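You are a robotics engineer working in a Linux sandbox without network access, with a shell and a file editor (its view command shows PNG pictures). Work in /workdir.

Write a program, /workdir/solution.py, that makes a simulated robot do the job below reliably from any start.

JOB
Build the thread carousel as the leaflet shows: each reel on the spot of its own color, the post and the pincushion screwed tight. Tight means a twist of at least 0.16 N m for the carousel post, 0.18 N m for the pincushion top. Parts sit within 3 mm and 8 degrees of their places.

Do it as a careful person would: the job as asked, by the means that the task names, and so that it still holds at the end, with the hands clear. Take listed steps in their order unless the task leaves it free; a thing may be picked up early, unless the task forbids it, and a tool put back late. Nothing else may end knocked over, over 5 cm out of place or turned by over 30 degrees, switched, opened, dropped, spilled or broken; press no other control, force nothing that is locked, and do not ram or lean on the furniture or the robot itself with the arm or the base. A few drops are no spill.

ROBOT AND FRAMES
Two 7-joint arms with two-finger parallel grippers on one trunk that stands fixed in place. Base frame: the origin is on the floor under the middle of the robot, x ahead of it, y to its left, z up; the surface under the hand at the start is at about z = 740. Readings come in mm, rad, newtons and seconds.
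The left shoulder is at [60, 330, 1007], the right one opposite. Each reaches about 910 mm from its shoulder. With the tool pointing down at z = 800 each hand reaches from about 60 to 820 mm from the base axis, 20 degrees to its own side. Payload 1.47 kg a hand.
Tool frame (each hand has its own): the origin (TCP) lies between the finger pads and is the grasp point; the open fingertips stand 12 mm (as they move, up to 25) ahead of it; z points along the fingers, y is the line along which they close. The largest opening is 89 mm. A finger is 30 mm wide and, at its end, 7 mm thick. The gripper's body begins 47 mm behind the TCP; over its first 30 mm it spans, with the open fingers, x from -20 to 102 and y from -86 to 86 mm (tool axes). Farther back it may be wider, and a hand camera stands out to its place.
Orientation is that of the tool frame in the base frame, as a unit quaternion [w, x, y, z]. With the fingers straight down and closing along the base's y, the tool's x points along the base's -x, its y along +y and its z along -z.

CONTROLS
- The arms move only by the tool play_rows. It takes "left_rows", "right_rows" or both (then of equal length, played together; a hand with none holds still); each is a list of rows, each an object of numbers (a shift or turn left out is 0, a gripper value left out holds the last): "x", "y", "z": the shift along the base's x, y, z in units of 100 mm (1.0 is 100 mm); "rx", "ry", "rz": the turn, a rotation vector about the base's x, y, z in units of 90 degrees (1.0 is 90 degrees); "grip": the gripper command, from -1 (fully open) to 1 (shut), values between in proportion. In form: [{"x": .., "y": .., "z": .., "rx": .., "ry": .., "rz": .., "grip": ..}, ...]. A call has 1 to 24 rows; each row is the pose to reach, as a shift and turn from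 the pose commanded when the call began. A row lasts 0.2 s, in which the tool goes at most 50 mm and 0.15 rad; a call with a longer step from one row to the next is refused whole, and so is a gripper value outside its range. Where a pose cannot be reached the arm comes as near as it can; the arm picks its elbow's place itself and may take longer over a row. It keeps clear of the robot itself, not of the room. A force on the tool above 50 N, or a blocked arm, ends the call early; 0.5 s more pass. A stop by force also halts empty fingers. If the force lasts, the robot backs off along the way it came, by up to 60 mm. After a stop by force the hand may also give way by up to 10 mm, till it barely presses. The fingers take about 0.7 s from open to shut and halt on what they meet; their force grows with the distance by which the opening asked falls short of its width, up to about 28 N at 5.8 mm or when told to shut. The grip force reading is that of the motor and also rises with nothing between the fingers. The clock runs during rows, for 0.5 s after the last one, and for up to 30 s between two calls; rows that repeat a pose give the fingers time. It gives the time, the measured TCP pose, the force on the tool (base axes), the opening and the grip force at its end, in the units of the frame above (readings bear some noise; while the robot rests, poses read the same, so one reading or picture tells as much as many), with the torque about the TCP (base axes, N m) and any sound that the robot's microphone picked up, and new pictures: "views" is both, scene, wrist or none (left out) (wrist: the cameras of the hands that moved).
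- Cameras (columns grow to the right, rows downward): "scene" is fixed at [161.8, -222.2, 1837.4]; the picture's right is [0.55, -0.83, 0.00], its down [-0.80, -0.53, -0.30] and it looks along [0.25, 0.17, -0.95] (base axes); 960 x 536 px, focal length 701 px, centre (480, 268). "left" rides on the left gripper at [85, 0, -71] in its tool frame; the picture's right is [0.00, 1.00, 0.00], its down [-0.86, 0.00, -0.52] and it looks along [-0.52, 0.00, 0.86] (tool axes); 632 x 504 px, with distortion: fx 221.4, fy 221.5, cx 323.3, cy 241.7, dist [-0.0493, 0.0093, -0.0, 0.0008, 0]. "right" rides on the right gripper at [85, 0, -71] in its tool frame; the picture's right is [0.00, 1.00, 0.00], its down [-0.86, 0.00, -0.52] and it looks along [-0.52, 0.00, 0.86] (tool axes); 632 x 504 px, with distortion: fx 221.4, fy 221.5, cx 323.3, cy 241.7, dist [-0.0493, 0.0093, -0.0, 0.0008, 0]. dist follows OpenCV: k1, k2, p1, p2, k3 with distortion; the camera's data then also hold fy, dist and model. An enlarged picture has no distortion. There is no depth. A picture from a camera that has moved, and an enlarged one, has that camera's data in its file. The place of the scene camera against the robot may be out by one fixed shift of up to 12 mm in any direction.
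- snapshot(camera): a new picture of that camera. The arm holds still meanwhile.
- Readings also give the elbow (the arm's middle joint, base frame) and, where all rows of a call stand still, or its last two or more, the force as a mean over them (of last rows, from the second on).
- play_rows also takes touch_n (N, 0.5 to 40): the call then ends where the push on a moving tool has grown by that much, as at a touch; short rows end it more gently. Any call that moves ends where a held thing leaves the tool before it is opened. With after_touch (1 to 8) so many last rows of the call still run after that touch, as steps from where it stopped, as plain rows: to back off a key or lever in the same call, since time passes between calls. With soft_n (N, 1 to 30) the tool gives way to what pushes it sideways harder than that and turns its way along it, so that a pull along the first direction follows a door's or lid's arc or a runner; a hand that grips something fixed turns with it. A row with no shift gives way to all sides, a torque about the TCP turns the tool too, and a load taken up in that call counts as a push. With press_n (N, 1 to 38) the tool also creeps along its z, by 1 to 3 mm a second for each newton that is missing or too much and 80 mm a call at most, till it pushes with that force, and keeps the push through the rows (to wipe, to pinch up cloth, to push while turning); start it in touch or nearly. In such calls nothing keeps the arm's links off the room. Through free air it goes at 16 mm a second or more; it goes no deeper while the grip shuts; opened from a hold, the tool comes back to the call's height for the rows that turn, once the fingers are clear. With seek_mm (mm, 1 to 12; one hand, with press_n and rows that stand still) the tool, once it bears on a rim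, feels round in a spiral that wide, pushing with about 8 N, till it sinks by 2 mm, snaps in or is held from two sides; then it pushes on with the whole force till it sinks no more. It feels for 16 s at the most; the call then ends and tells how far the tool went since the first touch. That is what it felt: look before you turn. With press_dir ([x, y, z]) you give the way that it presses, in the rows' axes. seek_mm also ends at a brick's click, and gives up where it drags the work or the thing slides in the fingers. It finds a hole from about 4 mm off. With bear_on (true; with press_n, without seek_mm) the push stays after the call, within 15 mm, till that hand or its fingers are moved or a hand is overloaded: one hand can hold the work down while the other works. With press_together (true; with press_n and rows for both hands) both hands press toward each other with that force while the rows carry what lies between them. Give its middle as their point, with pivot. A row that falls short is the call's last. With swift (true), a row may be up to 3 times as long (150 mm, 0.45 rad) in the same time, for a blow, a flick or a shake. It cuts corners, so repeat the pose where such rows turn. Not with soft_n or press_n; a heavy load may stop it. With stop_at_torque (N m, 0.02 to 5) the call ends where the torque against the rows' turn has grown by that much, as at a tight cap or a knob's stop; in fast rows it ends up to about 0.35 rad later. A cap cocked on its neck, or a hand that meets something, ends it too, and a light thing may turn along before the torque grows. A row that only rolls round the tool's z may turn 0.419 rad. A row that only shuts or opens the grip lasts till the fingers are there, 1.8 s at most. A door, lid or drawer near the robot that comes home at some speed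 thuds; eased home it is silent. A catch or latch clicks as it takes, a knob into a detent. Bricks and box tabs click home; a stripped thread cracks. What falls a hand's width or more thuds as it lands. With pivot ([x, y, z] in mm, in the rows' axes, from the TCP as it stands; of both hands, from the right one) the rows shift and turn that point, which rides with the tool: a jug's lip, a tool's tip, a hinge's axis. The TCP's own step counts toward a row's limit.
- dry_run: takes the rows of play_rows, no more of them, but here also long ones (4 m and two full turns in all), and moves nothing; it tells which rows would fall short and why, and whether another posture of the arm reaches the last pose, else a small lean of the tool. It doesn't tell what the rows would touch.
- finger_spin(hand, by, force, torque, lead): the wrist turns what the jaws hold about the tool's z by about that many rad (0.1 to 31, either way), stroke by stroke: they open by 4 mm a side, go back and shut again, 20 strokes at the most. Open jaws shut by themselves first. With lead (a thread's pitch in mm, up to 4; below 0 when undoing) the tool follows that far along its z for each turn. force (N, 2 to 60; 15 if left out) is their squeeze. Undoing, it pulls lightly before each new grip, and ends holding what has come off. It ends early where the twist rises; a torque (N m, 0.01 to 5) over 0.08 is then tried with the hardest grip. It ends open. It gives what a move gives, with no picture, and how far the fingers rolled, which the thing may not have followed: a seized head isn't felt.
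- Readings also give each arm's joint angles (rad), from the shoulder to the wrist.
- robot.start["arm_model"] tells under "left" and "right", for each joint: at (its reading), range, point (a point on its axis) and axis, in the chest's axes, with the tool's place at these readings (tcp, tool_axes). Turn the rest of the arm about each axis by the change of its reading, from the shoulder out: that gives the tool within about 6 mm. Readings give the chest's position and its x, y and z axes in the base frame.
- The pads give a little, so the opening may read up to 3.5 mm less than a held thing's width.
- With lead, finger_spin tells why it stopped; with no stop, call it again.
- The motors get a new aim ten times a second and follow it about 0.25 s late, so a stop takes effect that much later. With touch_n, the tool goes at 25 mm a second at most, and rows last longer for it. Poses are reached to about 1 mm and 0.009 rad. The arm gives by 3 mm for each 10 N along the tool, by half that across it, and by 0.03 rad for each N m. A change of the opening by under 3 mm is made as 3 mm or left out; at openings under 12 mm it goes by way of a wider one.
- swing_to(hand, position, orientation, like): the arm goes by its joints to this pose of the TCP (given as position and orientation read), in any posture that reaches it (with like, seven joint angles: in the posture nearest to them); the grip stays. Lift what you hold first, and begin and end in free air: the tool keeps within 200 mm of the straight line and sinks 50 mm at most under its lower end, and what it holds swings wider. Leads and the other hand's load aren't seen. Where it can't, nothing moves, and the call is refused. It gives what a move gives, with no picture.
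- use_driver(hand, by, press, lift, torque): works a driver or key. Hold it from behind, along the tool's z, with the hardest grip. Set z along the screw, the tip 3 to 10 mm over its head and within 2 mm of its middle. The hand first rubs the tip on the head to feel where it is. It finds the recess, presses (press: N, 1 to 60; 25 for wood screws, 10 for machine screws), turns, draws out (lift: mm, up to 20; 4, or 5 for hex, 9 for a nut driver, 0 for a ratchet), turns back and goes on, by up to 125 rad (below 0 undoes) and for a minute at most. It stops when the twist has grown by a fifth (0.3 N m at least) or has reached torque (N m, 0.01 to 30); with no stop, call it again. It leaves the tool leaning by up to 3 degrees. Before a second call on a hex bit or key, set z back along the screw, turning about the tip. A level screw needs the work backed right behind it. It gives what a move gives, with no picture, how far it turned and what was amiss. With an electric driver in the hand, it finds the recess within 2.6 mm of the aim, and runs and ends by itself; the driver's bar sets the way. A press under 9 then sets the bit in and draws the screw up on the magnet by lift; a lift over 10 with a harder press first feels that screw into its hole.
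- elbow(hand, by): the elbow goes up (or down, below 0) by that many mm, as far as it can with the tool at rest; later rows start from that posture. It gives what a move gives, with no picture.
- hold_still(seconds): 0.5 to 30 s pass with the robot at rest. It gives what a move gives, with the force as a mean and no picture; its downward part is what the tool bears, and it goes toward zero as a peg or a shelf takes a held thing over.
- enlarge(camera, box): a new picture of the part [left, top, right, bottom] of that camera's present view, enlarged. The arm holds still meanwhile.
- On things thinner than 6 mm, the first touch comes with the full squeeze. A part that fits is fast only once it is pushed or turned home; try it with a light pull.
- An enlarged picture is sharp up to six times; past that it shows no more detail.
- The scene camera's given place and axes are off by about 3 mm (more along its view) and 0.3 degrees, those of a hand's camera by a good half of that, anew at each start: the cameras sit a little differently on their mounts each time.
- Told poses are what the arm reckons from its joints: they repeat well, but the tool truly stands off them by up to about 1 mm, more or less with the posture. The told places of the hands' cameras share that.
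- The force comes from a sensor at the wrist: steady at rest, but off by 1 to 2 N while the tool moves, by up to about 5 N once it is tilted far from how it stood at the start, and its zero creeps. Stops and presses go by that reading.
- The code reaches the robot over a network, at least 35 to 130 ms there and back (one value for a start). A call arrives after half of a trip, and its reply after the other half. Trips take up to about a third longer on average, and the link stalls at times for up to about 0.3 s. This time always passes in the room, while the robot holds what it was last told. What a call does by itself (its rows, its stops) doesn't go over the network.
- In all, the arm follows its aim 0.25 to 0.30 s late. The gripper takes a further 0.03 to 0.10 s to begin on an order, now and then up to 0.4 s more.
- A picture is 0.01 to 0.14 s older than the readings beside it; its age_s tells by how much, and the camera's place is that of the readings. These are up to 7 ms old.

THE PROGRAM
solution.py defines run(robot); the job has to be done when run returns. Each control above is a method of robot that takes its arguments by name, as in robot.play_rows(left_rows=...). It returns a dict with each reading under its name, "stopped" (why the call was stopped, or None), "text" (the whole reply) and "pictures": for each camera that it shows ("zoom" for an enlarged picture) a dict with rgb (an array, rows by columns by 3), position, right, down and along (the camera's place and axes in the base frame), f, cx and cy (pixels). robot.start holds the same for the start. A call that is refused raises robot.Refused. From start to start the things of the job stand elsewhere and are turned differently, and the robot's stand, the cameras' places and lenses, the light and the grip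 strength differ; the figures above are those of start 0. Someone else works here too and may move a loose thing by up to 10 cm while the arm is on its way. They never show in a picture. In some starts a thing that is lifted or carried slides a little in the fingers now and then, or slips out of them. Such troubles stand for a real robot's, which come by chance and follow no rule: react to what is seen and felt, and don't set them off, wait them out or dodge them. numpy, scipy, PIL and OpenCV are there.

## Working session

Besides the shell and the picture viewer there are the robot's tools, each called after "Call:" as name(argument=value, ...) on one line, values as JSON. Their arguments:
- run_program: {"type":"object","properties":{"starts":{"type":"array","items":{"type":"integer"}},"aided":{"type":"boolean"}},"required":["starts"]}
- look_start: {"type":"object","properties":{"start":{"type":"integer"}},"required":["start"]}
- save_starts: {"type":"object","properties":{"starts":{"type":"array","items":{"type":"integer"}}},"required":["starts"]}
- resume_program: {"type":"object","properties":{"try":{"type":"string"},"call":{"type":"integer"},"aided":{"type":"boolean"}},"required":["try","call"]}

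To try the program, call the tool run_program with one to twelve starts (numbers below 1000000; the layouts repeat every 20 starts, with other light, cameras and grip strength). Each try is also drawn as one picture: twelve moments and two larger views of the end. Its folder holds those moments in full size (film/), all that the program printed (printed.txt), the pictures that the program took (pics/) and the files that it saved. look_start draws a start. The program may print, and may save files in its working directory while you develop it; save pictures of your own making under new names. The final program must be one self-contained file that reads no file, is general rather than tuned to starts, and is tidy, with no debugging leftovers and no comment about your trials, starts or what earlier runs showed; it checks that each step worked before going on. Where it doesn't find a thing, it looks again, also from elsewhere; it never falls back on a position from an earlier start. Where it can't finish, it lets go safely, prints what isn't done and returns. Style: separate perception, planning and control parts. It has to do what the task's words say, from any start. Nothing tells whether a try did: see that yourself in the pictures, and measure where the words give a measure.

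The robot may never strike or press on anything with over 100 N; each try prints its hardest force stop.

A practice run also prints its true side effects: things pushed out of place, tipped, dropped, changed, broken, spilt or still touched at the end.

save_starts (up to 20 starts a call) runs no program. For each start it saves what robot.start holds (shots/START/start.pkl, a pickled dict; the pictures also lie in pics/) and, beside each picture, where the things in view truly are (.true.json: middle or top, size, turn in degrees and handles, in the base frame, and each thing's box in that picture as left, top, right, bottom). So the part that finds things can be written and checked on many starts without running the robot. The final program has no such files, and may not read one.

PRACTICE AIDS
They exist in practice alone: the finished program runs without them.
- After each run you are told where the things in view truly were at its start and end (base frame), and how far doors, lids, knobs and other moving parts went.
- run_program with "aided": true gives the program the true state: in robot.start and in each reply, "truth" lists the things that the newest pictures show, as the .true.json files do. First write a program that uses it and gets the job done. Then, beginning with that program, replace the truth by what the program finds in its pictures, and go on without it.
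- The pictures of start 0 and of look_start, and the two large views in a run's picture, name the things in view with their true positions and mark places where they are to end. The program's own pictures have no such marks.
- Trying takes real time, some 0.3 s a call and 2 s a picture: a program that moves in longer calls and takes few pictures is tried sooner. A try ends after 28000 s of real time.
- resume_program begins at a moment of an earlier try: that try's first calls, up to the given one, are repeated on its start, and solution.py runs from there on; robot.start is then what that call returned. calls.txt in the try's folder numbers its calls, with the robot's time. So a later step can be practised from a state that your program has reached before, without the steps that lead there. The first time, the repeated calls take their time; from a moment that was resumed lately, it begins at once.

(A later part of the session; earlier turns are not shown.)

Call:
run_program(starts=[0,2,3,4,5,6], aided=true)

```text
start 0: the program ran to its end; ended at 1261 s after 890 calls; force stops 0; side effects: none; picture: runs/019_start0/film.png
truly, at the start (base frame, mm): quilting thread reel middle [309.0, 149.0, 763.0], turned 75.0 degrees; quilting thread reel middle [318.0, 232.0, 763.0], turned -160.0 degrees; quilting thread reel middle [597.0, -3.0, 763.0], turned -96.0 degrees; quilting thread reel middle [490.0, 245.0, 763.0], turned -105.0 degrees; quilting thread reel middle [595.0, 115.0, 763.0], turned 108.0 degrees; quilting thread reel middle [419.0, 112.0, 763.0], turned 150.0 degrees; quilting thread reel middle [255.0, 326.0, 763.0], turned 91.0 degrees; quilting thread reel middle [392.0, 205.0, 763.0], turned -23.0 degrees; upper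 tier middle [458.0, -273.0, 751.0], turned -88.0 degrees; brass thimble middle [321.0, 86.0, 751.0], turned -130.0 degrees; wound bobbin middle [275.0, -348.0, 746.0], turned 22.0 degrees; wound bobbin middle [360.0, -287.0, 746.0], turned -101.0 degrees; brass thimble middle [511.0, 134.0, 751.0], turned 144.0 degrees; wound bobbin middle [279.0, -245.0, 746.0], turned 97.0 degrees; wound bobbin middle [586.0, -244.0, 746.0], turned -73.0 degrees; ribbon roll middle [414.0, -524.0, 750.0], turned 158.0 degrees
truly, at the end (base frame, mm): quilting thread reel middle [351.0, -49.0, 787.0], turned -179.0 degrees; quilting thread reel middle [372.0, -102.0, 787.0], turned 163.0 degrees; quilting thread reel middle [425.0, -124.0, 787.0], turned 167.0 degrees; quilting thread reel middle [477.0, -102.0, 787.0], turned -179.0 degrees; quilting thread reel middle [499.0, -50.0, 787.0], turned -145.0 degrees; quilting thread reel middle [477.0, 2.0, 787.0], turned -163.0 degrees; quilting thread reel middle [425.0, 24.0, 787.0], turned 156.0 degrees; quilting thread reel middle [373.0, 3.0, 787.0], turned -108.0 degrees; upper tier middle [425.0, -50.0, 860.0], turned -111.0 degrees; brass thimble middle [474.0, -53.0, 867.0], turned -142.0 degrees; wound bobbin middle [454.0, -4.0, 862.0], turned 69.0 degrees; wound bobbin middle [412.0, -21.0, 862.0], turned -85.0 degrees; brass thimble middle [346.0, -46.0, 819.0], turned 96.0 degrees; wound bobbin middle [399.0, -75.0, 866.0], turned -68.0 degrees; wound bobbin middle [447.0, -90.0, 862.0], turned -72.0 degrees; ribbon roll middle [425.0, -49.0, 881.0], turned -107.0 degrees

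start 2: the program ran to its end; ended at 63 s after 38 calls; force stops 0; side effects: none; picture: runs/019_start2/film.png
truly, at the start (base frame, mm): quilting thread reel middle [657.0, 276.0, 763.0], turned 63.0 degrees; quilting thread reel middle [368.0, 492.0, 763.0], turned 54.0 degrees; quilting thread reel middle [628.0, 334.0, 763.0], turned -108.0 degrees; quilting thread reel middle [329.0, 220.0, 763.0], turned -42.0 degrees; quilting thread reel middle [615.0, 98.0, 763.0], turned -172.0 degrees; quilting thread reel middle [673.0, 423.0, 763.0], turned -163.0 degrees; quilting thread reel middle [372.0, 433.0, 763.0], turned 122.0 degrees; quilting thread reel middle [287.0, 354.0, 763.0], turned -146.0 degrees; upper tier middle [597.0, -104.0, 751.0], turned 143.0 degrees; brass thimble middle [415.0, -182.0, 751.0], turned 109.0 degrees; wound bobbin middle [439.0, -143.0, 746.0], turned 175.0 degrees; wound bobbin middle [474.0, -314.0, 746.0], turned -105.0 degrees; brass thimble middle [465.0, -253.0, 751.0], turned -20.0 degrees; wound bobbin middle [626.0, 32.0, 746.0], turned 31.0 degrees; wound bobbin middle [622.0, -304.0, 746.0], turned -64.0 degrees; ribbon roll middle [306.0, 39.0, 750.0], turned 113.0 degrees
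truly, at the end (base frame, mm): quilting thread reel middle [657.0, 276.0, 763.0], turned 63.0 degrees; quilting thread reel middle [368.0, 492.0, 763.0], turned 54.0 degrees; quilting thread reel middle [628.0, 334.0, 763.0], turned -108.0 degrees; quilting thread reel middle [329.0, 220.0, 763.0], turned -42.0 degrees; quilting thread reel middle [615.0, 98.0, 763.0], turned -172.0 degrees; quilting thread reel middle [673.0, 423.0, 763.0], turned -163.0 degrees; quilting thread reel middle [372.0, 433.0, 763.0], turned 122.0 degrees; quilting thread reel middle [287.0, 354.0, 763.0], turned -146.0 degrees; upper tier middle [597.0, -104.0, 751.0], turned 143.0 degrees; brass thimble middle [415.0, -182.0, 751.0], turned 109.0 degrees; wound bobbin middle [439.0, -143.0, 746.0], turned 175.0 degrees; wound bobbin middle [474.0, -314.0, 746.0], turned -105.0 degrees; brass thimble middle [465.0, -253.0, 751.0], turned -20.0 degrees; wound bobbin middle [626.0, 32.0, 746.0], turned 31.0 degrees; wound bobbin middle [622.0, -304.0, 746.0], turned -64.0 degrees; ribbon roll middle [306.0, 39.0, 750.0], turned 113.0 degrees

start 3: the program ran to its end; ended at 831 s after 617 calls; force stops 0; side effects: none; picture: runs/019_start3/film.png
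truly, at the start (base frame, mm): quilting thread reel middle [337.0, 291.0, 763.0], turned 107.0 degrees; quilting thread reel middle [605.0, 165.0, 763.0], turned -149.0 degrees; quilting thread reel middle [458.0, 282.0, 763.0], turned 137.0 degrees; quilting thread reel middle [284.0, 179.0, 763.0], turned -78.0 degrees; quilting thread reel middle [358.0, -251.0, 763.0], turned 179.0 degrees; quilting thread reel middle [271.0, 111.0, 763.0], turned -179.0 degrees; quilting thread reel middle [532.0, 206.0, 763.0], turned 144.0 degrees; quilting thread reel middle [618.0, -62.0, 763.0], turned -177.0 degrees; upper tier middle [467.0, -320.0, 751.0], turned -83.0 degrees; brass thimble middle [237.0, 4.0, 751.0], turned 86.0 degrees; wound bobbin middle [397.0, -494.0, 746.0], turned -116.0 degrees; wound bobbin middle [410.0, -566.0, 746.0], turned 20.0 degrees; brass thimble middle [405.0, -452.0, 751.0], turned 82.0 degrees; wound bobbin middle [303.0, -279.0, 746.0], turned 82.0 degrees; wound bobbin middle [264.0, -232.0, 746.0], turned -139.0 degrees; ribbon roll middle [272.0, -441.0, 750.0], turned 42.0 degrees
truly, at the end (base frame, mm): quilting thread reel middle [352.0, -100.0, 787.0], turned -171.0 degrees; quilting thread reel middle [373.0, -151.0, 787.0], turned 126.0 degrees; quilting thread reel middle [425.0, -173.0, 787.0], turned 57.0 degrees; quilting thread reel middle [478.0, -152.0, 787.0], turned -15.0 degrees; quilting thread reel middle [499.0, -100.0, 787.0], turned -169.0 degrees; quilting thread reel middle [478.0, -48.0, 787.0], turned -119.0 degrees; quilting thread reel middle [426.0, -25.0, 787.0], turned 120.0 degrees; quilting thread reel middle [373.0, -47.0, 787.0], turned 133.0 degrees; upper tier middle [426.0, -100.0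, 860.0], turned -94.0 degrees; brass thimble middle [470.0, -104.0, 867.0], turned 94.0 degrees; wound bobbin middle [451.0, -63.0, 862.0], turned -60.0 degrees; wound bobbin middle [445.0, -140.0, 862.0], turned 55.0 degrees; brass thimble middle [382.0, -97.0, 867.0], turned 127.0 degrees; wound bobbin middle [401.0, -137.0, 862.0], turned 91.0 degrees; wound bobbin middle [406.0, -60.0, 862.0], turned -132.0 degrees; ribbon roll middle [425.0, -100.0, 881.0], turned -14.0 degrees

start 4: the program ran to its end; ended at 1028 s after 724 calls; force stops 0; side effects: none; picture: runs/019_start4/film.png
truly, at the start (base frame, mm): quilting thread reel middle [499.0, 316.0, 763.0], turned -180.0 degrees; quilting thread reel middle [547.0, 209.0, 763.0], turned -72.0 degrees; quilting thread reel middle [277.0, 507.0, 763.0], turned 156.0 degrees; quilting thread reel middle [337.0, 295.0, 763.0], turned -33.0 degrees; quilting thread reel middle [230.0, 125.0, 763.0], turned -59.0 degrees; quilting thread reel middle [265.0, 36.0, 763.0], turned -80.0 degrees; quilting thread reel middle [354.0, 496.0, 763.0], turned -39.0 degrees; quilting thread reel middle [414.0, 385.0, 763.0], turned -36.0 degrees; upper tier middle [444.0, -193.0, 751.0], turned 103.0 degrees; brass thimble middle [254.0, -279.0, 751.0], turned -142.0 degrees; wound bobbin middle [252.0, -177.0, 746.0], turned 133.0 degrees; wound bobbin middle [288.0, 113.0, 746.0], turned 174.0 degrees; brass thimble middle [453.0, -85.0, 751.0], turned 157.0 degrees; wound bobbin middle [333.0, -246.0, 746.0], turned -141.0 degrees; wound bobbin middle [602.0, -239.0, 746.0], turned 47.0 degrees; ribbon roll middle [250.0, -375.0, 750.0], turned 138.0 degrees
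truly, at the end (base frame, mm): quilting thread reel middle [357.0, 56.0, 787.0], turned -100.0 degrees; quilting thread reel middle [375.0, 3.0, 787.0], turned -165.0 degrees; quilting thread reel middle [426.0, -22.0, 787.0], turned 32.0 degrees; quilting thread reel middle [479.0, -4.0, 787.0], turned -109.0 degrees; quilting thread reel middle [505.0, 46.0, 787.0], turned 22.0 degrees; quilting thread reel middle [486.0, 100.0, 787.0], turned -12.0 degrees; quilting thread reel middle [435.0, 125.0, 787.0], turned -163.0 degrees; quilting thread reel middle [382.0, 107.0, 787.0], turned -136.0 degrees; upper tier middle [431.0, 52.0, 860.0], turned 96.0 degrees; brass thimble middle [388.0, 59.0, 867.0], turned -45.0 degrees; wound bobbin middle [456.0, 77.0, 862.0], turned 79.0 degrees; wound bobbin middle [448.0, 7.0, 862.0], turned -153.0 degrees; brass thimble middle [471.0, 45.0, 867.0], turned 139.0 degrees; wound bobbin middle [407.0, 22.0, 862.0], turned -102.0 degrees; wound bobbin middle [405.0, 88.0, 862.0], turned 94.0 degrees; ribbon roll middle [430.0, 52.0, 881.0], turned 104.0 degrees

start 5: the program ran to its end; ended at 926 s after 671 calls; force stops 0; side effects: none; picture: runs/019_start5/film.png
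truly, at the start (base frame, mm): quilting thread reel middle [602.0, 272.0, 763.0], turned -132.0 degrees; quilting thread reel middle [543.0, 122.0, 763.0], turned -69.0 degrees; quilting thread reel middle [263.0, 258.0, 763.0], turned -85.0 degrees; quilting thread reel middle [340.0, 129.0, 763.0], turned -130.0 degrees; quilting thread reel middle [606.0, 74.0, 763.0], turned 101.0 degrees; quilting thread reel middle [350.0, 281.0, 763.0], turned -60.0 degrees; quilting thread reel middle [251.0, 148.0, 763.0], turned 88.0 degrees; quilting thread reel middle [567.0, -2.0, 763.0], turned 167.0 degrees; upper tier middle [559.0, -484.0, 751.0], turned 34.0 degrees; brass thimble middle [402.0, 114.0, 751.0], turned -81.0 degrees; wound bobbin middle [242.0, -99.0, 746.0], turned -2.0 degrees; wound bobbin middle [531.0, -209.0, 746.0], turned 74.0 degrees; brass thimble middle [278.0, -141.0, 751.0], turned 140.0 degrees; wound bobbin middle [240.0, -471.0, 746.0], turned 20.0 degrees; wound bobbin middle [261.0, -296.0, 746.0], turned 5.0 degrees; ribbon roll middle [336.0, -204.0, 750.0], turned 80.0 degrees
truly, at the end (base frame, mm): quilting thread reel middle [351.0, -51.0, 787.0], turned -48.0 degrees; quilting thread reel middle [373.0, -102.0, 787.0], turned -140.0 degrees; quilting thread reel middle [425.0, -124.0, 787.0], turned -146.0 degrees; quilting thread reel middle [478.0, -102.0, 787.0], turned -178.0 degrees; quilting thread reel middle [499.0, -50.0, 787.0], turned -150.0 degrees; quilting thread reel middle [477.0, 3.0, 787.0], turned -36.0 degrees; quilting thread reel middle [425.0, 24.0, 787.0], turned 95.0 degrees; quilting thread reel middle [373.0, 2.0, 787.0], turned 119.0 degrees; upper tier middle [426.0, -50.0, 860.0], turned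 86.0 degrees; brass thimble middle [382.0, -47.0, 867.0], turned -97.0 degrees; wound bobbin middle [401.0, -87.0, 862.0], turned -17.0 degrees; wound bobbin middle [446.0, -90.0, 862.0], turned 82.0 degrees; brass thimble middle [470.0, -52.0, 867.0], turned 158.0 degrees; wound bobbin middle [451.0, -13.0, 862.0], turned 92.0 degrees; wound bobbin middle [406.0, -11.0, 862.0], turned 46.0 degrees; ribbon roll middle [426.0, -50.0, 881.0], turned 80.0 degrees

start 6: the program ran to its end; ended at 697 s after 487 calls; force stops 0; side effects: car tier is still touched; car bobbin5 is still touched; picture: runs/019_start6/film.png
truly, at the start (base frame, mm): quilting thread reel middle [462.0, 274.0, 763.0], turned 21.0 degrees; quilting thread reel middle [371.0, 253.0, 763.0], turned 75.0 degrees; quilting thread reel middle [419.0, 374.0, 763.0], turned -131.0 degrees; quilting thread reel middle [238.0, 60.0, 763.0], turned 130.0 degrees; quilting thread reel middle [589.0, 195.0, 763.0], turned 101.0 degrees; quilting thread reel middle [467.0, 201.0, 763.0], turned 134.0 degrees; quilting thread reel middle [403.0, 453.0, 763.0], turned -88.0 degrees; quilting thread reel middle [578.0, 468.0, 763.0], turned 74.0 degrees; upper tier middle [490.0, -143.0, 751.0], turned -100.0 degrees; brass thimble middle [339.0, -147.0, 751.0], turned 177.0 degrees; wound bobbin middle [385.0, -279.0, 746.0], turned 33.0 degrees; wound bobbin middle [559.0, -263.0, 746.0], turned 47.0 degrees; brass thimble middle [426.0, -416.0, 751.0], turned 90.0 degrees; wound bobbin middle [373.0, -85.0, 746.0], turned 91.0 degrees; wound bobbin middle [640.0, -104.0, 746.0], turned -30.0 degrees; ribbon roll middle [414.0, -351.0, 750.0], turned -128.0 degrees
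truly, at the end (base frame, mm): quilting thread reel middle [352.0, 50.0, 787.0], turned -78.0 degrees; quilting thread reel middle [372.0, -2.0, 787.0], turned -10.0 degrees; quilting thread reel middle [425.0, -24.0, 787.0], turned 139.0 degrees; quilting thread reel middle [477.0, -3.0, 787.0], turned 105.0 degrees; quilting thread reel middle [499.0, 50.0, 787.0], turned -163.0 degrees; quilting thread reel middle [477.0, 102.0, 787.0], turned 169.0 degrees; quilting thread reel middle [425.0, 124.0, 787.0], turned -91.0 degrees; quilting thread reel middle [373.0, 102.0, 787.0], turned -35.0 degrees; upper tier middle [425.0, 50.0, 861.0], turned -97.0 degrees; brass thimble middle [339.0, -147.0, 751.0], turned 177.0 degrees; wound bobbin middle [385.0, -279.0, 746.0], turned 33.0 degrees; wound bobbin middle [407.0, 90.0, 865.0], turned 88.0 degrees; brass thimble middle [426.0, -416.0, 751.0], turned 90.0 degrees; wound bobbin middle [373.0, -85.0, 746.0], turned 91.0 degrees; wound bobbin middle [443.0, 8.0, 864.0], turned -28.0 degrees; ribbon roll middle [414.0, -351.0, 750.0], turned -128.0 degrees
```

```bash
cd /workdir; for s in 0 2 3 4 5 6; do echo "=== $s"; grep -E "TROUBLE|SLID|SEEK|NOT|twists|Error|stop |stock|shift lying" runs/019_start$s/printed.txt | cut -c1-220; done; tail -c 4200 runs/019_start2/printed.txt | grep -v '^ *$' | tail -12
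```

```text
=== 0
stock [] v000
 shift lying post right 0 0 50.6 [ 530.32 -351.27  759.91] 1.6301375213627038
 shift lying post right 45 0 50.6 [ 570. -420.  740.] 0.0
  held v033 [-0.74 -0.03  1.45] [ 0.01  1.15 -0.08] 0.81 0.65 SLID [ 0.61 -0.01  0.61]
  twists [0.   0.12 0.19 0.2  0.22 0.21 0.27 0.27] idle -0.07 []
TROUBLE teal reel: the teal reel is not where it was
stock [] v043
  held v085 [0.91 0.33 0.82] [ 0.56  0.04 -0.02] 0.94 0.64 SLID [ 1.66  0.32 -0.01]
  held v099 [-6.07 -0.1   5.89] [-0.49 -5.55 -0.29] 0.70 0.84 SLID [-0.38 -0.03 -0.  ]
   SEEK [405.2   -6.22 860.35] [-0.6, -2.9, 8.9] 568.0 None
TROUBLE black bobbin: the right hand fell short by 5 mm
  held v100 [ 6.38  0.02 -6.24] [ 0.29 -3.79  0.29] 0.87 0.94 SLID [ 0.36 -0.05  0.  ]
stock [] v101
  held v124 [-1.99  0.08  1.9 ] [-0.48 -1.72 -0.1 ] 0.84 0.72 SLID [-0.16  0.1  -0.  ]
   SEEK [405.49  -9.99 865.31] [-0.6, 0.3, 7.6] 655.0 None
TROUBLE black bobbin: the right hand fell short by 6 mm
  held v125 [-4.91 -0.03  2.66] [ -0.08 -10.01  -0.09] 0.74 0.90 SLID [-2.32 -0.   -0.01]
stock [] v126
   ! stop 743.2 stopped in row 2 (right hand): it sank and bears again, or is held from two sides; the commanded pose is now the measured one
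   SEEK [404.52 -15.08 855.63] [-0.1, -0.5, 1.6] 743.2 stopped in row 2 (right hand): it sank and bears again, or is held from two sides; the commanded pose is now the measured one
NOT SEATED?
TROUBLE black bobbin: the right hand can't get the black bobbin to its place
stock [] v153
   ! stop 831.2 stopped in row 2 (right hand): it sank and bears again, or is held from two sides; the commanded pose is now the measured one
   SEEK [444.06 -84.38 854.42] [0.1, 1.2, 1.8] 831.2 stopped in row 2 (right hand): it sank and bears again, or is held from two sides; the commanded pose is now the measured one
NOT SEATED?
   ! stop 905.4 stopped in row 2 (left hand): it sank and bears again, or is held from two sides; the commanded pose is now the measured one
   SEEK [474.9  -48.   854.76] [0.5, -0.2, 1.8] 905.4 stopped in row 2 (left hand): it sank and bears again, or is held from two sides; the commanded pose is now the measured one
NOT SEATED?
   ! stop 936.2 stopped in row 2 (left hand): it sank and bears again, or is held from two sides; the commanded pose is now the measured one
   SEEK [373.28 -53.93 854.1 ] [0.7, -0.2, 1.4] 936.2 stopped in row 2 (left hand): it sank and bears again, or is held from two sides; the commanded pose is now the measured one
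NOT SEATED?
  held v201 [ 3.86 -0.28 -2.9 ] [-0.06  2.12  0.02] 0.63 0.78 SLID [ 1.1  -0.31 -0.  ]
   ! stop 969.4 stopped in row 2 (right hand): it sank and bears again, or is held from two sides; the commanded pose is now the measured one
   SEEK [421.23 -48.31 874.71] [0.1, 0.0, 1.5] 969.4 stopped in row 2 (right hand): it sank and bears again, or is held from two sides; the commanded pose is now the measured one
   ! stop 984.1 stopped in row 2 (right hand): it sank and bears again, or is held from two sides; the commanded pose is now the measured one
   SEEK [421.34 -48.37 874.7 ] [1.2, 1.6, 0.4] 984.1 stopped in row 2 (right hand): it sank and bears again, or is held from two sides; the commanded pose is now the measured one
  held v204 [ 0.54  0.02 -0.63] [-0.18  1.56  0.07] 0.59 0.78 SLID [-0.06  0.01  0.  ]
   ! stop 999.1 stopped in row 2 (right hand): it sank and bears again, or is held from two sides; the commanded pose is now the measured one
   SEEK [421.26 -47.38 914.92] [0.3, -0.2, 0.6] 999.1 stopped in row 2 (right hand): it sank and bears again, or is held from two sides; the commanded pose is now the measured one
   ! stop 1011.0 stopped in row 2 (right hand): it sank and bears again, or is held from two sides; the commanded pose is now the measured one
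   SEEK [420.97 -48.   875.04] [0.4, 0.1, 1.7] 1011.0 stopped in row 2 (right hand): it sank and bears again, or is held from two sides; the commanded pose is now the measured one
   ! stop 1017.7 stopped in row 2 (right hand): it sank and bears again, or is held from two sides; the commanded pose is now the measured one
   SEEK [420.88 -47.78 875.13] [1.2, 1.8, 0.2] 1017.7 stopped in row 2 (right hand): it sank and bears again, or is held from two sides; the commanded pose is now the measured one
TROUBLE ribbon roll: the ribbon roll has stuck 4 mm above its seat
  held v205 [-3.69  0.24  2.63] [-0.31 -5.53 -0.05] 0.41 0.62 SLID [-1.22  0.28  0.  ]
stock [] v206
  held v229 [ 3.06 -0.13 -2.87] [ 0.11  1.75 -0.02] 0.55 0.80 SLID [ 0.31 -0.16  0.  ]
   ! stop 1086.8 stopped in row 2 (right hand): it sank and bears again, or is held from two sides; the commanded pose is now the measured one
   SEEK [421.77 -47.08 874.69] [0.6, 0.0, 1.5] 1086.8 stopped in row 2 (right hand): it sank and bears again, or is held from two sides; the commanded pose is now the measured one
   ! stop 1101.7 stopped in row 2 (right hand): it sank and bears again, or is held from two sides; the commanded pose is now the measured one
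   SEEK [422.16 -47.46 874.6 ] [1.3, 1.0, 0.4] 1101.7 stopped in row 2 (right hand): it sank and bears again, or is held from two sides; the commanded pose is now the measured one
  held v232 [-2.96 -0.24  3.12] [ 0.19 -1.55  0.01] 0.49 0.81 SLID [ 0.05 -0.21  0.  ]
   ! stop 1121.7 stopped in row 2 (right hand): it sank and bears again, or is held from two sides; the commanded pose is now the measured one
   SEEK [424.12 -49.84 871.14] [0.4, 0.3, 1.0] 1121.7 stopped in row 2 (right hand): it sank and bears again, or is held from two sides; the commanded pose is now the measured one
  held v237 [-1.19 -0.19  0.85] [-0.05 -2.54 -0.01] 0.55 0.71 SLID [-0.34 -0.19 -0.  ]
   ! stop 1165.2 stopped in row 2 (right hand): it sank and bears again, or is held from two sides; the commanded pose is now the measured one
   SEEK [425.83 -50.45 886.41] [1.0, 1.3, 2.3] 1165.2 stopped in row 2 (right hand): it sank and bears again, or is held from two sides; the commanded pose is now the measured one
   ! stop 1249.3 stopped in row 5 (left hand): the torque grew by the amount asked; the commanded pose is now the measured one
  twists [0.   0.22 0.14 0.16 0.27 0.3 ] idle 0.0 []
NOT DONE []
=== 2
stock [] v000
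=== 3
stock [] v000
 shift lying post right 30 1 50.6 [ 600. -360.  740.] 0.0
  twists [0.   0.1  0.15 0.18 0.2  0.21 0.19 0.28 0.26] idle -0.01 []
   ! stop 454.7 stopped in row 2 (right hand): it sank and bears again, or is held from two sides; the commanded pose is now the measured one
   SEEK [ 424.36 -100.42  847.53] [-0.1, 0.2, -0.2] 454.7 stopped in row 2 (right hand): it sank and bears again, or is held from two sides; the commanded pose is now the measured one
  held v076 [-7.28 -0.01  6.78] [ 0.18 -5.09  0.09] 0.66 0.65 SLID [-1.14  0.14  0.  ]
   SEEK [405.22 -58.24 859.4 ] [0.3, -1.7, 7.4] 498.0 None
TROUBLE black bobbin: the right hand fell short by 5 mm
  held v077 [ 2.76  0.19 -3.48] [  0.57 -13.51   0.94] 0.72 0.86 SLID [-0.44  0.11  0.  ]
stock [] v078
  held v136 [ 0.35 -0.1   0.18] [ 0.09 -2.69  0.02] 0.67 0.77 SLID [ 0.52 -0.09  0.  ]
   ! stop 818.4 stopped in row 5 (left hand): the torque grew by the amount asked; the commanded pose is now the measured one
  twists [0.   0.23 0.26 0.25 0.25 0.32 0.41] idle 0.0 []
NOT DONE []
=== 4
stock [] v000
 shift lying post right 30 1 50.6 [ 450. -315.  740.] 0.0
  twists [0.   0.11 0.17 0.19 0.21 0.24 0.27 0.3 ] idle -0.02 []
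  held v046 [-1.15 -0.44 -0.86] [ 0.09 -0.17  0.  ] 0.92 0.67 SLID [-1.95 -0.43  0.  ]
  held v050 [-0.62 -0.84 -0.83] [ 0.21 -0.18 -0.  ] 0.93 0.80 SLID [-1.41 -0.83  0.01]
  held v054 [-0.6  -0.46 -0.89] [-0.19  0.25  0.01] 0.92 0.72 SLID [-1.43 -0.44  0.  ]
  held v066 [-1.33 -0.53 -0.33] [ 0.08 -0.34  0.  ] 0.92 0.53 SLID [-1.64 -0.52  0.  ]
  held v076 [-2.03 -0.55  1.69] [-0.02 -1.89 -0.01] 0.79 0.45 SLID [-0.45 -0.54 -0.  ]
  held v081 [-5.98 -0.69  5.06] [ 0.92 -5.05  0.47] 0.68 0.80 SLID [-1.16 -0.8  -0.  ]
   SEEK [450.79   9.36 861.8 ] [-0.9, 2.4, 7.2] 508.2 None
TROUBLE black bobbin: the left hand fell short by 5 mm
  held v082 [ 1.43  0.04 -1.18] [-0.5  -8.16 -0.65] 0.77 0.88 SLID [0.29 0.05 0.  ]
stock [] v083
  held v106 [-5.38 -0.68  4.06] [ 0.19 -5.04  0.08] 0.66 0.85 SLID [-1.53 -0.77  0.  ]
   ! stop 593.1 stopped in row 2 (left hand): it sank and bears again, or is held from two sides; the commanded pose is now the measured one
   SEEK [448.11   8.55 851.84] [0.0, -0.3, 0.6] 593.1 stopped in row 2 (left hand): it sank and bears again, or is held from two sides; the commanded pose is now the measured one
NOT SEATED?
   ! stop 634.5 stopped in row 2 (right hand): it sank and bears again, or is held from two sides; the commanded pose is now the measured one
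   SEEK [447.12  85.36 861.39] [-0.2, -0.5, 0.4] 634.5 stopped in row 2 (right hand): it sank and bears again, or is held from two sides; the commanded pose is now the measured one
   SEEK [447.32  87.52 856.29] [0.9, -0.8, 5.5] 653.1 None
TROUBLE white bobbin: the right hand fell short by 5 mm
stock [] v112
   SEEK [410.01   8.32 865.47] [0.6, 1.6, 6.6] 730.0 None
   SEEK [410.87   5.46 865.86] [-1.6, 2.0, 7.7] 749.2 None
TROUBLE white bobbin: the right hand fell short by 6 mm
  held v136 [-2.14 -0.38  0.95] [-0.82 -9.19 -0.73] 0.77 0.58 SLID [-1.26 -0.37  0.  ]
stock [] v137
   ! stop 814.6 stopped in row 2 (right hand): it sank and bears again, or is held from two sides; the commanded pose is now the measured one
   SEEK [406.52  12.46 854.93] [0.2, -0.3, 0.7] 814.6 stopped in row 2 (right hand): it sank and bears again, or is held from two sides; the commanded pose is now the measured one
   ! stop 845.2 stopped in row 2 (right hand): it sank and bears again, or is held from two sides; the commanded pose is now the measured one
   SEEK [467.13  52.11 854.44] [0.6, -0.2, 0.9] 845.2 stopped in row 2 (right hand): it sank and bears again, or is held from two sides; the commanded pose is now the measured one
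   ! stop 904.0 stopped in row 2 (right hand): it sank and bears again, or is held from two sides; the commanded pose is now the measured one
   SEEK [425.95  51.05 870.84] [-0.1, -0.8, 0.4] 904.0 stopped in row 2 (right hand): it sank and bears again, or is held from two sides; the commanded pose is now the measured one
  held v180 [-0.9  -0.07  1.08] [-0.21 -4.36 -0.09] 0.56 0.95 SLID [ 0.14 -0.05 -0.  ]
   ! stop 932.0 stopped in row 2 (right hand): it sank and bears again, or is held from two sides; the commanded pose is now the measured one
   SEEK [424.95  50.08 889.61] [0.2, -0.1, 1.2] 932.0 stopped in row 2 (right hand): it sank and bears again, or is held from two sides; the commanded pose is now the measured one
   ! stop 1018.1 stopped in row 9 (left hand): the torque grew by the amount asked; the commanded pose is now the measured one
  twists [0.   0.24 0.36 0.6 ] idle 0.0 []
NOT DONE []
=== 5
stock [] v000
 shift lying post right 0 0 50.6 [ 280.8  -376.65  759.91] 1.6301375213627038
 shift lying post left 45 0 50.6 [300.  60. 740.] 0.0
  twists [0.   0.14 0.16 0.21 0.22 0.27 0.33] idle -0.09 []
  held v056 [-1.93 -0.86 -0.67] [ 0.04 -0.08 -0.  ] 0.92 0.62 SLID [-2.52 -0.86  0.01]
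   ! stop 506.4 stopped in row 2 (right hand): it sank and bears again, or is held from two sides; the commanded pose is now the measured one
   SEEK [424.69 -50.24 903.58] [0.3, -0.9, 1.0] 506.4 stopped in row 2 (right hand): it sank and bears again, or is held from two sides; the commanded pose is now the measured one
   ! stop 513.9 stopped in row 2 (right hand): it sank and bears again, or is held from two sides; the commanded pose is now the measured one
   SEEK [425.69 -50.39 848.48] [0.1, -1.7, 0.7] 513.9 stopped in row 2 (right hand): it sank and bears again, or is held from two sides; the commanded pose is now the measured one
  held v078 [-2.68 -0.12  1.66] [ 0.18  1.94 -0.32] 0.65 0.93 SLID [-1.49 -0.12  0.36]
  held v083 [-0.42  0.12  0.03] [ 0.14  2.95 -0.05] 0.68 0.66 SLID [-0.39  0.12 -0.  ]
  held v088 [-6.87  0.12  5.32] [-0.46 -6.48 -0.31] 0.67 0.52 SLID [-1.78  0.16 -0.  ]
   SEEK [448.13 -10.56 860.98] [1.4, -2.3, 9.7] 612.6 None
TROUBLE white bobbin: the right hand fell short by 6 mm
  held v089 [ 1.47 -0.22 -2.05] [  0.51 -12.33   0.86] 0.75 0.24 SLID [-0.52 -0.22  0.  ]
stock [] v090
  held v113 [-1.18 -0.29  1.15] [ 0.09 -1.57  0.01] 0.74 0.33 SLID [-0.07 -0.3  -0.  ]
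   ! stop 790.0 stopped in row 2 (right hand): it sank and bears again, or is held from two sides; the commanded pose is now the measured one
   SEEK [424.67 -49.69 871.62] [0.4, -1.0, 0.0] 790.0 stopped in row 2 (right hand): it sank and bears again, or is held from two sides; the commanded pose is now the measured one
  held v138 [-1.14 -0.17  1.47] [-0.38 -5.97 -0.22] 0.56 0.76 SLID [ 0.32 -0.16  0.  ]
   ! stop 821.9 stopped in row 2 (right hand): it sank and bears again, or is held from two sides; the commanded pose is now the measured one
   SEEK [426.86 -51.07 889.23] [0.4, -0.9, 0.6] 821.9 stopped in row 2 (right hand): it sank and bears again, or is held from two sides; the commanded pose is now the measured one
TROUBLE pincushion: the left arm refused: row 1 steps farther than a row can; nothing moved
stock [] v148
NOT DONE []
=== 6
stock [] v000
 shift lying post right 0 0 50.6 [ 222.37 -208.5   759.91] 1.6301375213627038
 shift lying post left 22 1 50.6 [600.  15. 740.] 0.0
  held v033 [-3.89 -0.24  5.3 ] [-0.01  4.27 -0.21] 0.46 0.74 SLID [ 0.46 -0.27 -0.18]
  twists [0.   0.1  0.2  0.17 0.2  0.2  0.23 0.3  0.33] idle -0.0 []
   ! stop 386.1 stopped in row 4 (left hand): the held thing left the tool; the commanded pose is now the measured one
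TROUBLE red reel: the left hand was stopped: stopped in row 4 (left hand): the held thing left the tool; the commanded pose is now the measured one
stock [] v059
 shift lying red reel left 30 1 56 [465. 300. 740.] 0.0
  held v080 [0.54 0.35 4.08] [0.03 8.31 0.49] 0.59 0.95 SLID [12.16  0.42 -6.99]
TROUBLE black bobbin: the fingers have missed the black bobbin
stock [] v099
  held v127 [ 4.28 -0.62 -4.04] [  0.77 -16.7    2.07] 0.72 0.76 SLID [ 0.48 -0.66  0.12]
   SEEK [447.62  12.13 863.43] [-1.3, -4.4, 8.2] 677.4 None
   SEEK [444.72   9.71 862.78] [-0.8, 3.2, 4.5] 696.9 None
TROUBLE black bobbin: the right hand can't get the black bobbin to its place
  File "solution.py", line 1630, in prepare
    self.engage(hand).calibrate()
    ~~~~~~~~~~~~~~~~~~~~~~~~~~~^^
  File "solution.py", line 1325, in calibrate
    self.travel(self.viewpoint(base.middle, 255, roll, np.array([about_x, about_y, 0]) * DEG))
    ~~~~~~~~~~~^^^^^^^^^^^^^^^^^^^^^^^^^^^^^^^^^^^^^^^^^^^^^^^^^^^^^^^^^^^^^^^^^^^^^^^^^^^^^^^
  File "solution.py", line 1297, in travel
    self.arm.move(corner)
    ~~~~~~~~~~~~~^^^^^^^^
  File "solution.py", line 1227, in move
    raise Trouble(f"the {self.side} hand fell short by {np.linalg.norm(shift):.0f} mm")
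<run_path>.Trouble: the right hand fell short by 29 mm
```

```bash
cd /workdir
sed -n '/STEP 9 /,$p' runs/019_start3/printed.txt | grep -v '^ *$' | grep -v "above\|grip\|settle base" | cut -c1-170
```

```text
STEP 9 upper tier t=425.9
 pick upper tier right 300 0 52
  settle upper tier v068 [ 467.49 -320.01  739.73] [ 1.3   0.73 -0.27] -0.2 0.87 0.88
  settle post v070 [ 425.15 -100.17  763.64] [-0.28 -0.15  0.  ] 0.0 0.84 0.84
  held v071 [-0.16 -0.37  0.58] [-0.09 -0.06 -0.  ] 0.83 0.70 firm [ 0.36 -0.37  0.  ]
   lower 848.3 [ 425.52 -100.04  910.03] [0.0, 0.6, -1.1]
   lower 848.3 [425.52 -99.64 903.13] [-0.2, 0.4, -1.3]
   lower 848.3 [425.42 -99.64 902.83] [-0.3, 0.4, -1.0]
   ! 454.7 {'the right tool went since the first touch': [-1.2, -0.4, -55.3]}
   ! stop 454.7 stopped in row 2 (right hand): it sank and bears again, or is held from two sides; the commanded pose is now the measured one
   SEEK [ 424.36 -100.42  847.53] [-0.1, 0.2, -0.2] 454.7 stopped in row 2 (right hand): it sank and bears again, or is held from two sides; the commanded pose is now the
  in [-0.68 -0.16 -0.51] [0.2, 0.4, -1.2] 29.1 
  settle upper tier v072 [ 424.83 -100.13  848.66] [-0.31  0.03  0.02] -1.2 0.57 0.77
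STEP 10 black bobbin t=457.7
 pick black bobbin right 228 0 43
  settle black bobbin v073 [ 410.15 -565.88  739.6 ] [ 1.06 -0.23 -0.4 ] -0.0 0.91 0.91
  settle upper tier v075 [ 425.03 -100.28  848.84] [-0.04 -0.29 -0.01] 1.7 0.68 0.82
  held v076 [-7.28 -0.01  6.78] [ 0.18 -5.09  0.09] 0.66 0.65 SLID [-1.14  0.14  0.  ]
   lower 855.6 [402.92 -60.3  859.59] [0.1, 0.5, -0.3]
   lower 855.6 [403.51 -59.71 859.89] [0.2, 0.6, -0.2]
   ! 498.0 {'the right tool went since the first touch': [0.0, 0.4, -0.4]}
   SEEK [405.22 -58.24 859.4 ] [0.3, -1.7, 7.4] 498.0 None
  in [3.09 3.3  3.55] [0.3, -1.7, 7.4] 20.0 
TROUBLE black bobbin: the right hand fell short by 5 mm
  held v077 [ 2.76  0.19 -3.48] [  0.57 -13.51   0.94] 0.72 0.86 SLID [-0.44  0.11  0.  ]
  down [-0.66  0.16 -1.49] stopped in row 6 (right hand): the force on the tool changed
stock [] v078
[]
STEP 10 black bobbin t=537.2
 pick black bobbin right 252 0 43
  settle black bobbin v098 [ 264.34 -232.03  739.61] [ 0.02  0.48 -0.39] 0.0 0.88 0.77
  settle upper tier v100 [ 425.96 -100.46  848.85] [ 0.96 -0.27 -0.02] 3.3 0.87 0.76
  held v101 [-0.41  0.12  0.07] [ 0.02 -0.09 -0.01] 0.82 0.63 firm [-0.35  0.12  0.  ]
  in [0.46 0.09 0.14] [0.3, 0.6, -1.1] 20.4 
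  settle black bobbin v102 [401.23 -62.59 855.86] [ 0.3   0.47 -0.01] 0.0 0.85 0.38
STEP 11 black bobbin t=573.7
 pick black bobbin right 264 0 43
  settle black bobbin v103 [568.89 -28.29 739.63] [-0.5  -0.68 -0.37] 0.0 0.84 0.64
  settle upper tier v105 [ 425.68 -100.31  848.87] [-0.04  0.3  -0.  ] -0.5 0.89 0.87
  held v106 [ 0.02  0.14 -0.31] [-0.03 -0.19 -0.  ] 0.79 0.58 firm [-0.26  0.13 -0.  ]
  in [ 0.14 -0.16 -0.34] [0.4, 0.5, -0.4] 20.8 
  settle black bobbin v107 [ 450.43 -137.62  855.86] [ 0.02  0.28 -0.01] 0.0 0.84 0.51
STEP 12 white bobbin t=595.7
 pick white bobbin right 228 0 43
  settle white bobbin v108 [ 397.41 -494.49  739.86] [ 0.31  0.17 -0.14] 0.0 0.79 0.80
  settle upper tier v110 [ 425.87 -100.34  848.81] [ 0.01 -0.17 -0.01] 0.1 0.92 0.75
  held v111 [-0.43 -0.04  0.28] [ 0.29 -0.44  0.02] 0.81 0.36 firm [-0.18 -0.03  0.  ]
  in [-0.19  0.11 -0.15] [0.3, 0.6, -0.3] 20.8 
  settle white bobbin v112 [445.4  -60.23 855.83] [-0.61 -0.12  0.01] 0.0 0.92 0.79
STEP 13 white bobbin t=618.8
 pick white bobbin right 264 0 43
  settle white bobbin v113 [ 303.73 -279.07  739.82] [-0.24  0.27 -0.18] 0.0 0.76 0.79
  settle upper tier v115 [ 425.72 -100.35  848.86] [-0.2   0.16 -0.02] -0.1 0.87 0.89
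  held v116 [-0.1  -0.04  0.05] [-0.14 -0.14 -0.  ] 0.82 0.17 firm [-0.05 -0.04 -0.  ]
  in [ 0.33 -0.18  0.54] [0.2, 0.7, -1.0] 20.0 
  settle white bobbin v117 [ 405.55 -140.73  855.88] [ 0.04 -0.17 -0.  ] -0.0 0.70 0.68
STEP 14 thimble t=641.4
 pick thimble left 0 0 40
  settle thimble v118 [237.45   3.37 740.  ] [-0.18  0.42 -0.  ] 0.0 0.85 0.97
  settle upper tier v120 [ 425.45 -100.68  849.02] [ 0.16 -0.22  0.02] -0.0 0.81 0.84
  held v121 [-0.47 -0.11 -0.17] [-0.12  0.4   0.  ] 0.90 0.50 firm [-0.63 -0.11 -0.  ]
  in [ 0.15 -0.06 -0.31] [0.2, 0.4, 1.2] 18.8 
  settle thimble v122 [470.31 -98.65 856.01] [-0.07 -0.62  0.  ] -0.0 0.83 0.44
STEP 15 thimble t=667.9
 pick thimble right 276 0 40
  settle thimble v123 [ 404.84 -452.64  739.83] [-0.1  -0.01 -0.17] -0.0 0.86 0.96
  settle upper tier v125 [ 425.75 -100.54  848.84] [-0.06  0.03 -0.  ] 0.0 0.85 0.86
  held v126 [ 0.22 -0.45 -0.05] [ 0.19  0.27 -0.01] 0.94 0.75 firm [ 0.17 -0.45 -0.  ]
  in [ 0.29 -0.11  0.29] [0.3, 0.7, -0.1] 18.8 
  settle thimble v127 [ 381.38 -103.42  855.84] [ 0.55 -0.28 -0.  ] -0.0 0.79 0.65
STEP 16 ribbon roll t=692.1
 pick ribbon roll right 264 0 74
  settle ribbon roll v128 [ 272.58 -440.49  740.38] [0.03 0.8  0.38] 0.0 0.86 0.93
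  settle post v130 [425.56 -99.94 763.85] [ 0.34 -0.07 -0.  ] -0.0 0.93 0.97
  held v131 [ 2.9   0.06 -2.29] [ 0.12  1.34 -0.02] 0.71 0.66 firm [0.82 0.01 0.  ]
  in [0.28 0.24 0.42] [-0.3, 0.3, 2.2] 48.8 
  settle ribbon roll v132 [ 425.24 -100.2   870.87] [-0.33 -0.27  0.02] 0.0 0.84 0.73
STEP 17 tape measure t=716.0
 pick tape measure right 156 0 70
  settle tape measure v133 [ 581.11 -539.75  739.98] [ 0.58 -0.38 -0.02] -0.0 0.89 0.64
  settle post v135 [425.41 -99.89 763.85] [-0.06 -0.08  0.  ] 0.0 0.81 0.98
  held v136 [ 0.35 -0.1   0.18] [ 0.09 -2.69  0.02] 0.67 0.77 SLID [ 0.52 -0.09  0.  ]
  in [0.04 0.04 0.4 ] [2.3, 1.3, -0.1] 47.6 
  settle tape measure v137 [ 425.52 -100.01  890.83] [ 0.1  -0.12 -0.02] 0.0 0.73 0.78
STEP 18 pincushion t=740.9
 pick pincushion left 36 0 75.6
  settle pincushion v138 [561.5   77.51 739.79] [ 0.56 -0.81 -0.21] -0.0 0.83 0.66
  settle post v140 [ 425.76 -100.32  763.98] [ 0.21 -0.12  0.  ] 0.0 0.76 0.97
  held v141 [ 0.37 -0.7   0.17] [-0.22 -0.11 -0.  ] 0.75 0.63 firm [ 0.54 -0.7   0.  ]
  in [-0.26 -0.14  3.11] [-1.0, 0.8, 1.2] 53.2 stopped in row 4 (left hand): the force on the tool changed by as much
  stroke [425.9, -100.2, 958.0] 53.2 [-2.9, 3.6, 2.9] [-0.03, -0.04, 0.01] -1.639 
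  stroke [425.8, -100.2, 956.6] 52.8 [-3.1, 2.7, 0.8] [-0.06, 0.07, 0.0] -1.642 
  stroke [426.2, -100.1, 955.8] 52.8 [-2.7, 3.5, 2.7] [-0.07, -0.01, 0.01] -1.641 
  stroke [425.8, -100.1, 954.4] 53.2 [-2.9, 2.7, 0.5] [-0.12, -0.01, 0.0] -1.637 
   ! stop 818.4 stopped in row 5 (left hand): the torque grew by the amount asked; the commanded pose is now the measured one
  stroke [425.0, -100.5, 955.2] 52.8 [-1.2, -0.3, 0.6] [-0.13, 0.05, -0.04] 2.164 stopped in row 5 (left hand): the torque grew by the amount asked; the commanded pose is
  twists [0.   0.23 0.26 0.25 0.25 0.32 0.41] idle 0.0 []
  settle pincushion v147 [425.77 -99.53 910.98] [ 0.01  0.8  -0.  ] 0.0 0.76 0.72
  settle upper tier v148 [425.83 -99.75 848.99] [-0.43  1.    0.01] 0.1 0.69 0.73
NOT DONE []
```

```bash
cd /workdir; grep -v '^ *$' runs/019_start6/printed.txt | grep -v "above\|stroke\|settle base" | cut -c1-170 | awk '/STEP 0 /,/STEP 1 /{print} /STEP 6 /,/STEP 7 /{print} /STEP 9 /,/xxx/{print}' | head -90
```

```text
STEP 0 post t=86.4
 shift lying post right 0 0 50.6 [ 222.37 -208.5   759.91] 1.6301375213627038
  settle post v030 [ 269.81 -154.39  759.85] [ 1.98 -1.86 -0.06] -0.1 0.75 0.80
  grip 26.3 27.6 [-0.4, 0.1, 0.3] [1.019, -0.407, -0.586, 3.079, -0.511, 0.459, -0.129] [151.54   0.     0.41  -0.46]
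  held v031 [-0.47  0.21  0.25] [-0.   -0.17 -0.15] 0.76 0.62 firm [-0.13  0.21 -0.  ]
  down [ 0.19  0.2  -0.12] stopped in row 6 (right hand): the force on the tool changed
 shift lying post left 22 1 50.6 [600.  15. 740.] 0.0
  settle post v032 [ 223.28 -206.42  759.88] [ 0.91  2.08 -0.03] -0.3 0.74 0.85
  grip 26.3 27.9 [0.1, -0.3, -0.3] [1.091, 0.84, -0.005, 1.374, 0.316, 1.204, 0.716] [573.9    0.31   1.2    0.72]
  held v033 [-3.89 -0.24  5.3 ] [-0.01  4.27 -0.21] 0.46 0.74 SLID [ 0.46 -0.27 -0.18]
  down [-0.41  0.1  -3.06] 
 pick post right 324 0 36
  settle post v034 [591.91   7.84 740.  ] [-8.09 -7.16  0.  ] 0.0 0.76 0.82
  grip 7.6 27.9 [-0.1, 0.2, 0.4] [1.107, 0.775, -0.789, 1.389, 0.557, 1.206, -2.25] [567.59   0.     1.1   -1.95]
  held v036 [-0.71  0.33  0.14] [-0.01  0.05  0.  ] 0.69 0.54 firm [-0.61  0.34  0.  ]
  in [0.07 0.1  5.68] [-0.6, -0.6, 0.3] 7.6 stopped in row 5 (right hand): the force on the tool changed by as muc
  settle post v037 [425.07  49.93 763.63] [-0.   -0.19  0.01] -0.0 0.80 0.49
  twists [0.   0.1  0.2  0.17 0.2  0.2  0.23 0.3  0.33] idle -0.0 []
STEP 1 blue reel t=247.5
STEP 6 red reel t=374.1
 pick red reel left 60 0 54
  settle red reel v058 [461.36 274.54 739.97] [-0.3  -2.38 -0.03] -0.0 0.91 0.92
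  grip 31.0 27.7 [0.3, -0.3, 0.4] [0.251, 0.134, -0.11, 2.48, 0.024, 0.534, -1.976] [331.41   0.     0.53  -1.95]
   ! stop 386.1 stopped in row 4 (left hand): the held thing left the tool; the commanded pose is now the measured one
TROUBLE red reel: the left hand was stopped: stopped in row 4 (left hand): the held thing left the tool; the commanded pose is now the measured one
 posture [2.124, 0.606, -2.712, 2.436, 0.248, 1.279, -2.302]
stock [] v059
[('red reel', [462.0, 303.0, 756.0], 90, 0.82)]
STEP 6 red reel t=413.6
 shift lying red reel left 30 1 56 [465. 300. 740.] 0.0
  settle red reel v079 [455.34 281.44 755.22] [-0.03  0.27 -0.78] -0.0 0.91 0.90
  grip 32.0 27.6 [0.2, -0.6, 0.0] [0.047, 0.347, -0.236, 2.244, 0.681, 0.948, 0.571] [391.6    0.6    0.9    0.63]
  held v080 [0.54 0.35 4.08] [0.03 8.31 0.49] 0.59 0.95 SLID [12.16  0.42 -6.99]
  down [0.05 0.04 0.18] stopped in row 4 (left hand): the force on the tool changed 
 pick red reel left 60 0 54
  settle red reel v081 [467.26 307.63 739.93] [ 2.26  7.63 -0.07] 0.0 0.93 0.91
  grip 31.3 28.0 [0.3, -0.7, 0.1] [-0.019, 0.138, 0.072, 2.477, -0.014, 0.529, -2.035] [332.62   0.01   0.53  -2.05]
  held v083 [-0.38  0.27 -0.14] [-0.    0.06  0.  ] 0.91 0.62 firm [-0.52  0.27 -0.  ]
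  in [-0.34 -0.48 -0.06] [0.6, -0.9, 1.6] 31.3 
  settle red reel v084 [350.64  50.18 764.08] [ 0.17 -0.15 -0.01] 0.1 0.96 0.78
STEP 7 pink reel t=496.9
STEP 9 upper tier t=543.7
 pick upper tier right 324 0 52
  settle upper tier v093 [ 490.16 -142.86  739.48] [ 0.66 -0.34 -0.52] -0.0 0.87 0.90
  grip 29.9 28.2 [0.3, -0.4, 0.1] [0.162, 0.337, 0.244, 2.246, -0.145, 0.574, -2.004] [393.5    0.     0.57  -2.11]
  settle post v095 [424.82  50.4  763.68] [-0.    0.06  0.  ] 0.0 0.81 0.97
  held v096 [0.2  0.35 0.06] [-0.03  0.02 -0.08] 0.86 0.81 firm [0.25 0.35 0.  ]
  in [-0.2  -0.41 -0.3 ] [0.1, -0.3, 0.8] 29.9 
  settle upper tier v097 [424.85  49.88 848.67] [ 0.04 -0.52 -0.  ] 0.1 0.88 0.90
STEP 10 black bobbin t=569.6
 pick black bobbin right 300 0 43
  settle black bobbin v098 [ 558.23 -262.15  739.58] [-0.1  -0.15 -0.42] -0.0 0.86 0.89
  grip 0.0 22.1 [0.1, -0.3, 0.5] [0.0, 0.429, 0.136, 2.114, -0.098, 0.602, -1.892] [426.64   0.     0.6   -1.96]
TROUBLE black bobbin: the fingers have missed the black bobbin
stock [] v099
[('black bobbin', [526.0, -341.0, 746.0], 0, 0.83)]
STEP 10 black bobbin t=603.7
 pick black bobbin right 228 0 43
  settle black bobbin v119 [ 525.7  -341.46  739.62] [-0.03 -0.07 -0.38] 0.0 0.86 0.76
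  grip 20.2 28.1 [0.4, -0.4, 0.4] [-0.168, 0.339, 0.138, 2.262, -0.082, 0.545, -0.806] [389.76   0.01   0.54  -0.87]
  settle upper tier v121 [424.82  49.79 848.69] [-0.23  0.25 -0.02] 0.0 0.91 0.74
  held v122 [ 0.23  0.06 -0.08] [0.02 0.1  0.  ] 0.77 0.48 firm [0.15 0.06 0.  ]
  in [-0.58 -0.07  0.01] [0.2, 0.1, 0.2] 20.2 
  settle black bobbin v123 [401.18  88.95 855.7 ] [-1.06  0.23 -0.01] 0.0 0.83 0.35
STEP 11 black bobbin t=639.8
 pick black bobbin right 216 14 43
  settle black bobbin v124 [ 640.2  -103.97  739.66] [ 0.37  0.1  -0.34] -0.0 0.92 0.90
  grip 20.5 27.8 [0.1, 0.1, 0.6] [0.145, 0.639, 0.222, 1.854, -0.131, 0.431, -0.204] [485.87   0.16   0.43  -0.4 ]
  settle upper tier v126 [424.67  50.26 848.86] [-0.09  0.26 -0.02] 0.1 0.89 0.69
  held v127 [ 4.28 -0.62 -4.04] [  0.77 -16.7    2.07] 0.72 0.76 SLID [ 0.48 -0.66  0.12]
   lower 865.9 [447.57  11.83 867.67] [0.0, 0.0, 1.0]
   lower 865.9 [447.67  11.92 867.57] [0.0, -0.1, 1.0]
   ! 677.4 {'the right tool went since the first touch': [-1.3, -0.2, -4.0]}
   SEEK [447.62  12.13 863.43] [-1.3, -4.4, 8.2] 677.4 None
   lower 855.6 [447.8   12.61 863.63] [0.8, -0.7, 1.4]
   ! 696.9 {'the right tool went since the first touch': [-3.0, -4.4, -0.8]}
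   SEEK [444.72   9.71 862.78] [-0.8, 3.2, 4.5] 696.9 None
  in [-2.6  -1.67  6.89] [-0.8, 3.2, 4.5] 20.5 
TROUBLE black bobbin: the right hand can't get the black bobbin to its place
    self.do(step)
    ~~~~~~~^^^^^^
  File "solution.py", line 1644, in do
    hand.mount(step)
    ~~~~~~~~~~^^^^^^
  File "solution.py", line 1507, in mount
    short = self.insert(step)
  File "solution.py", line 1485, in insert
    raise Trouble(f"the {self.arm.side} hand can't get the {load} to its place")
<run_path>.Trouble: the right hand can't get the black bobbin to its place
Traceback (most recent call last):
```

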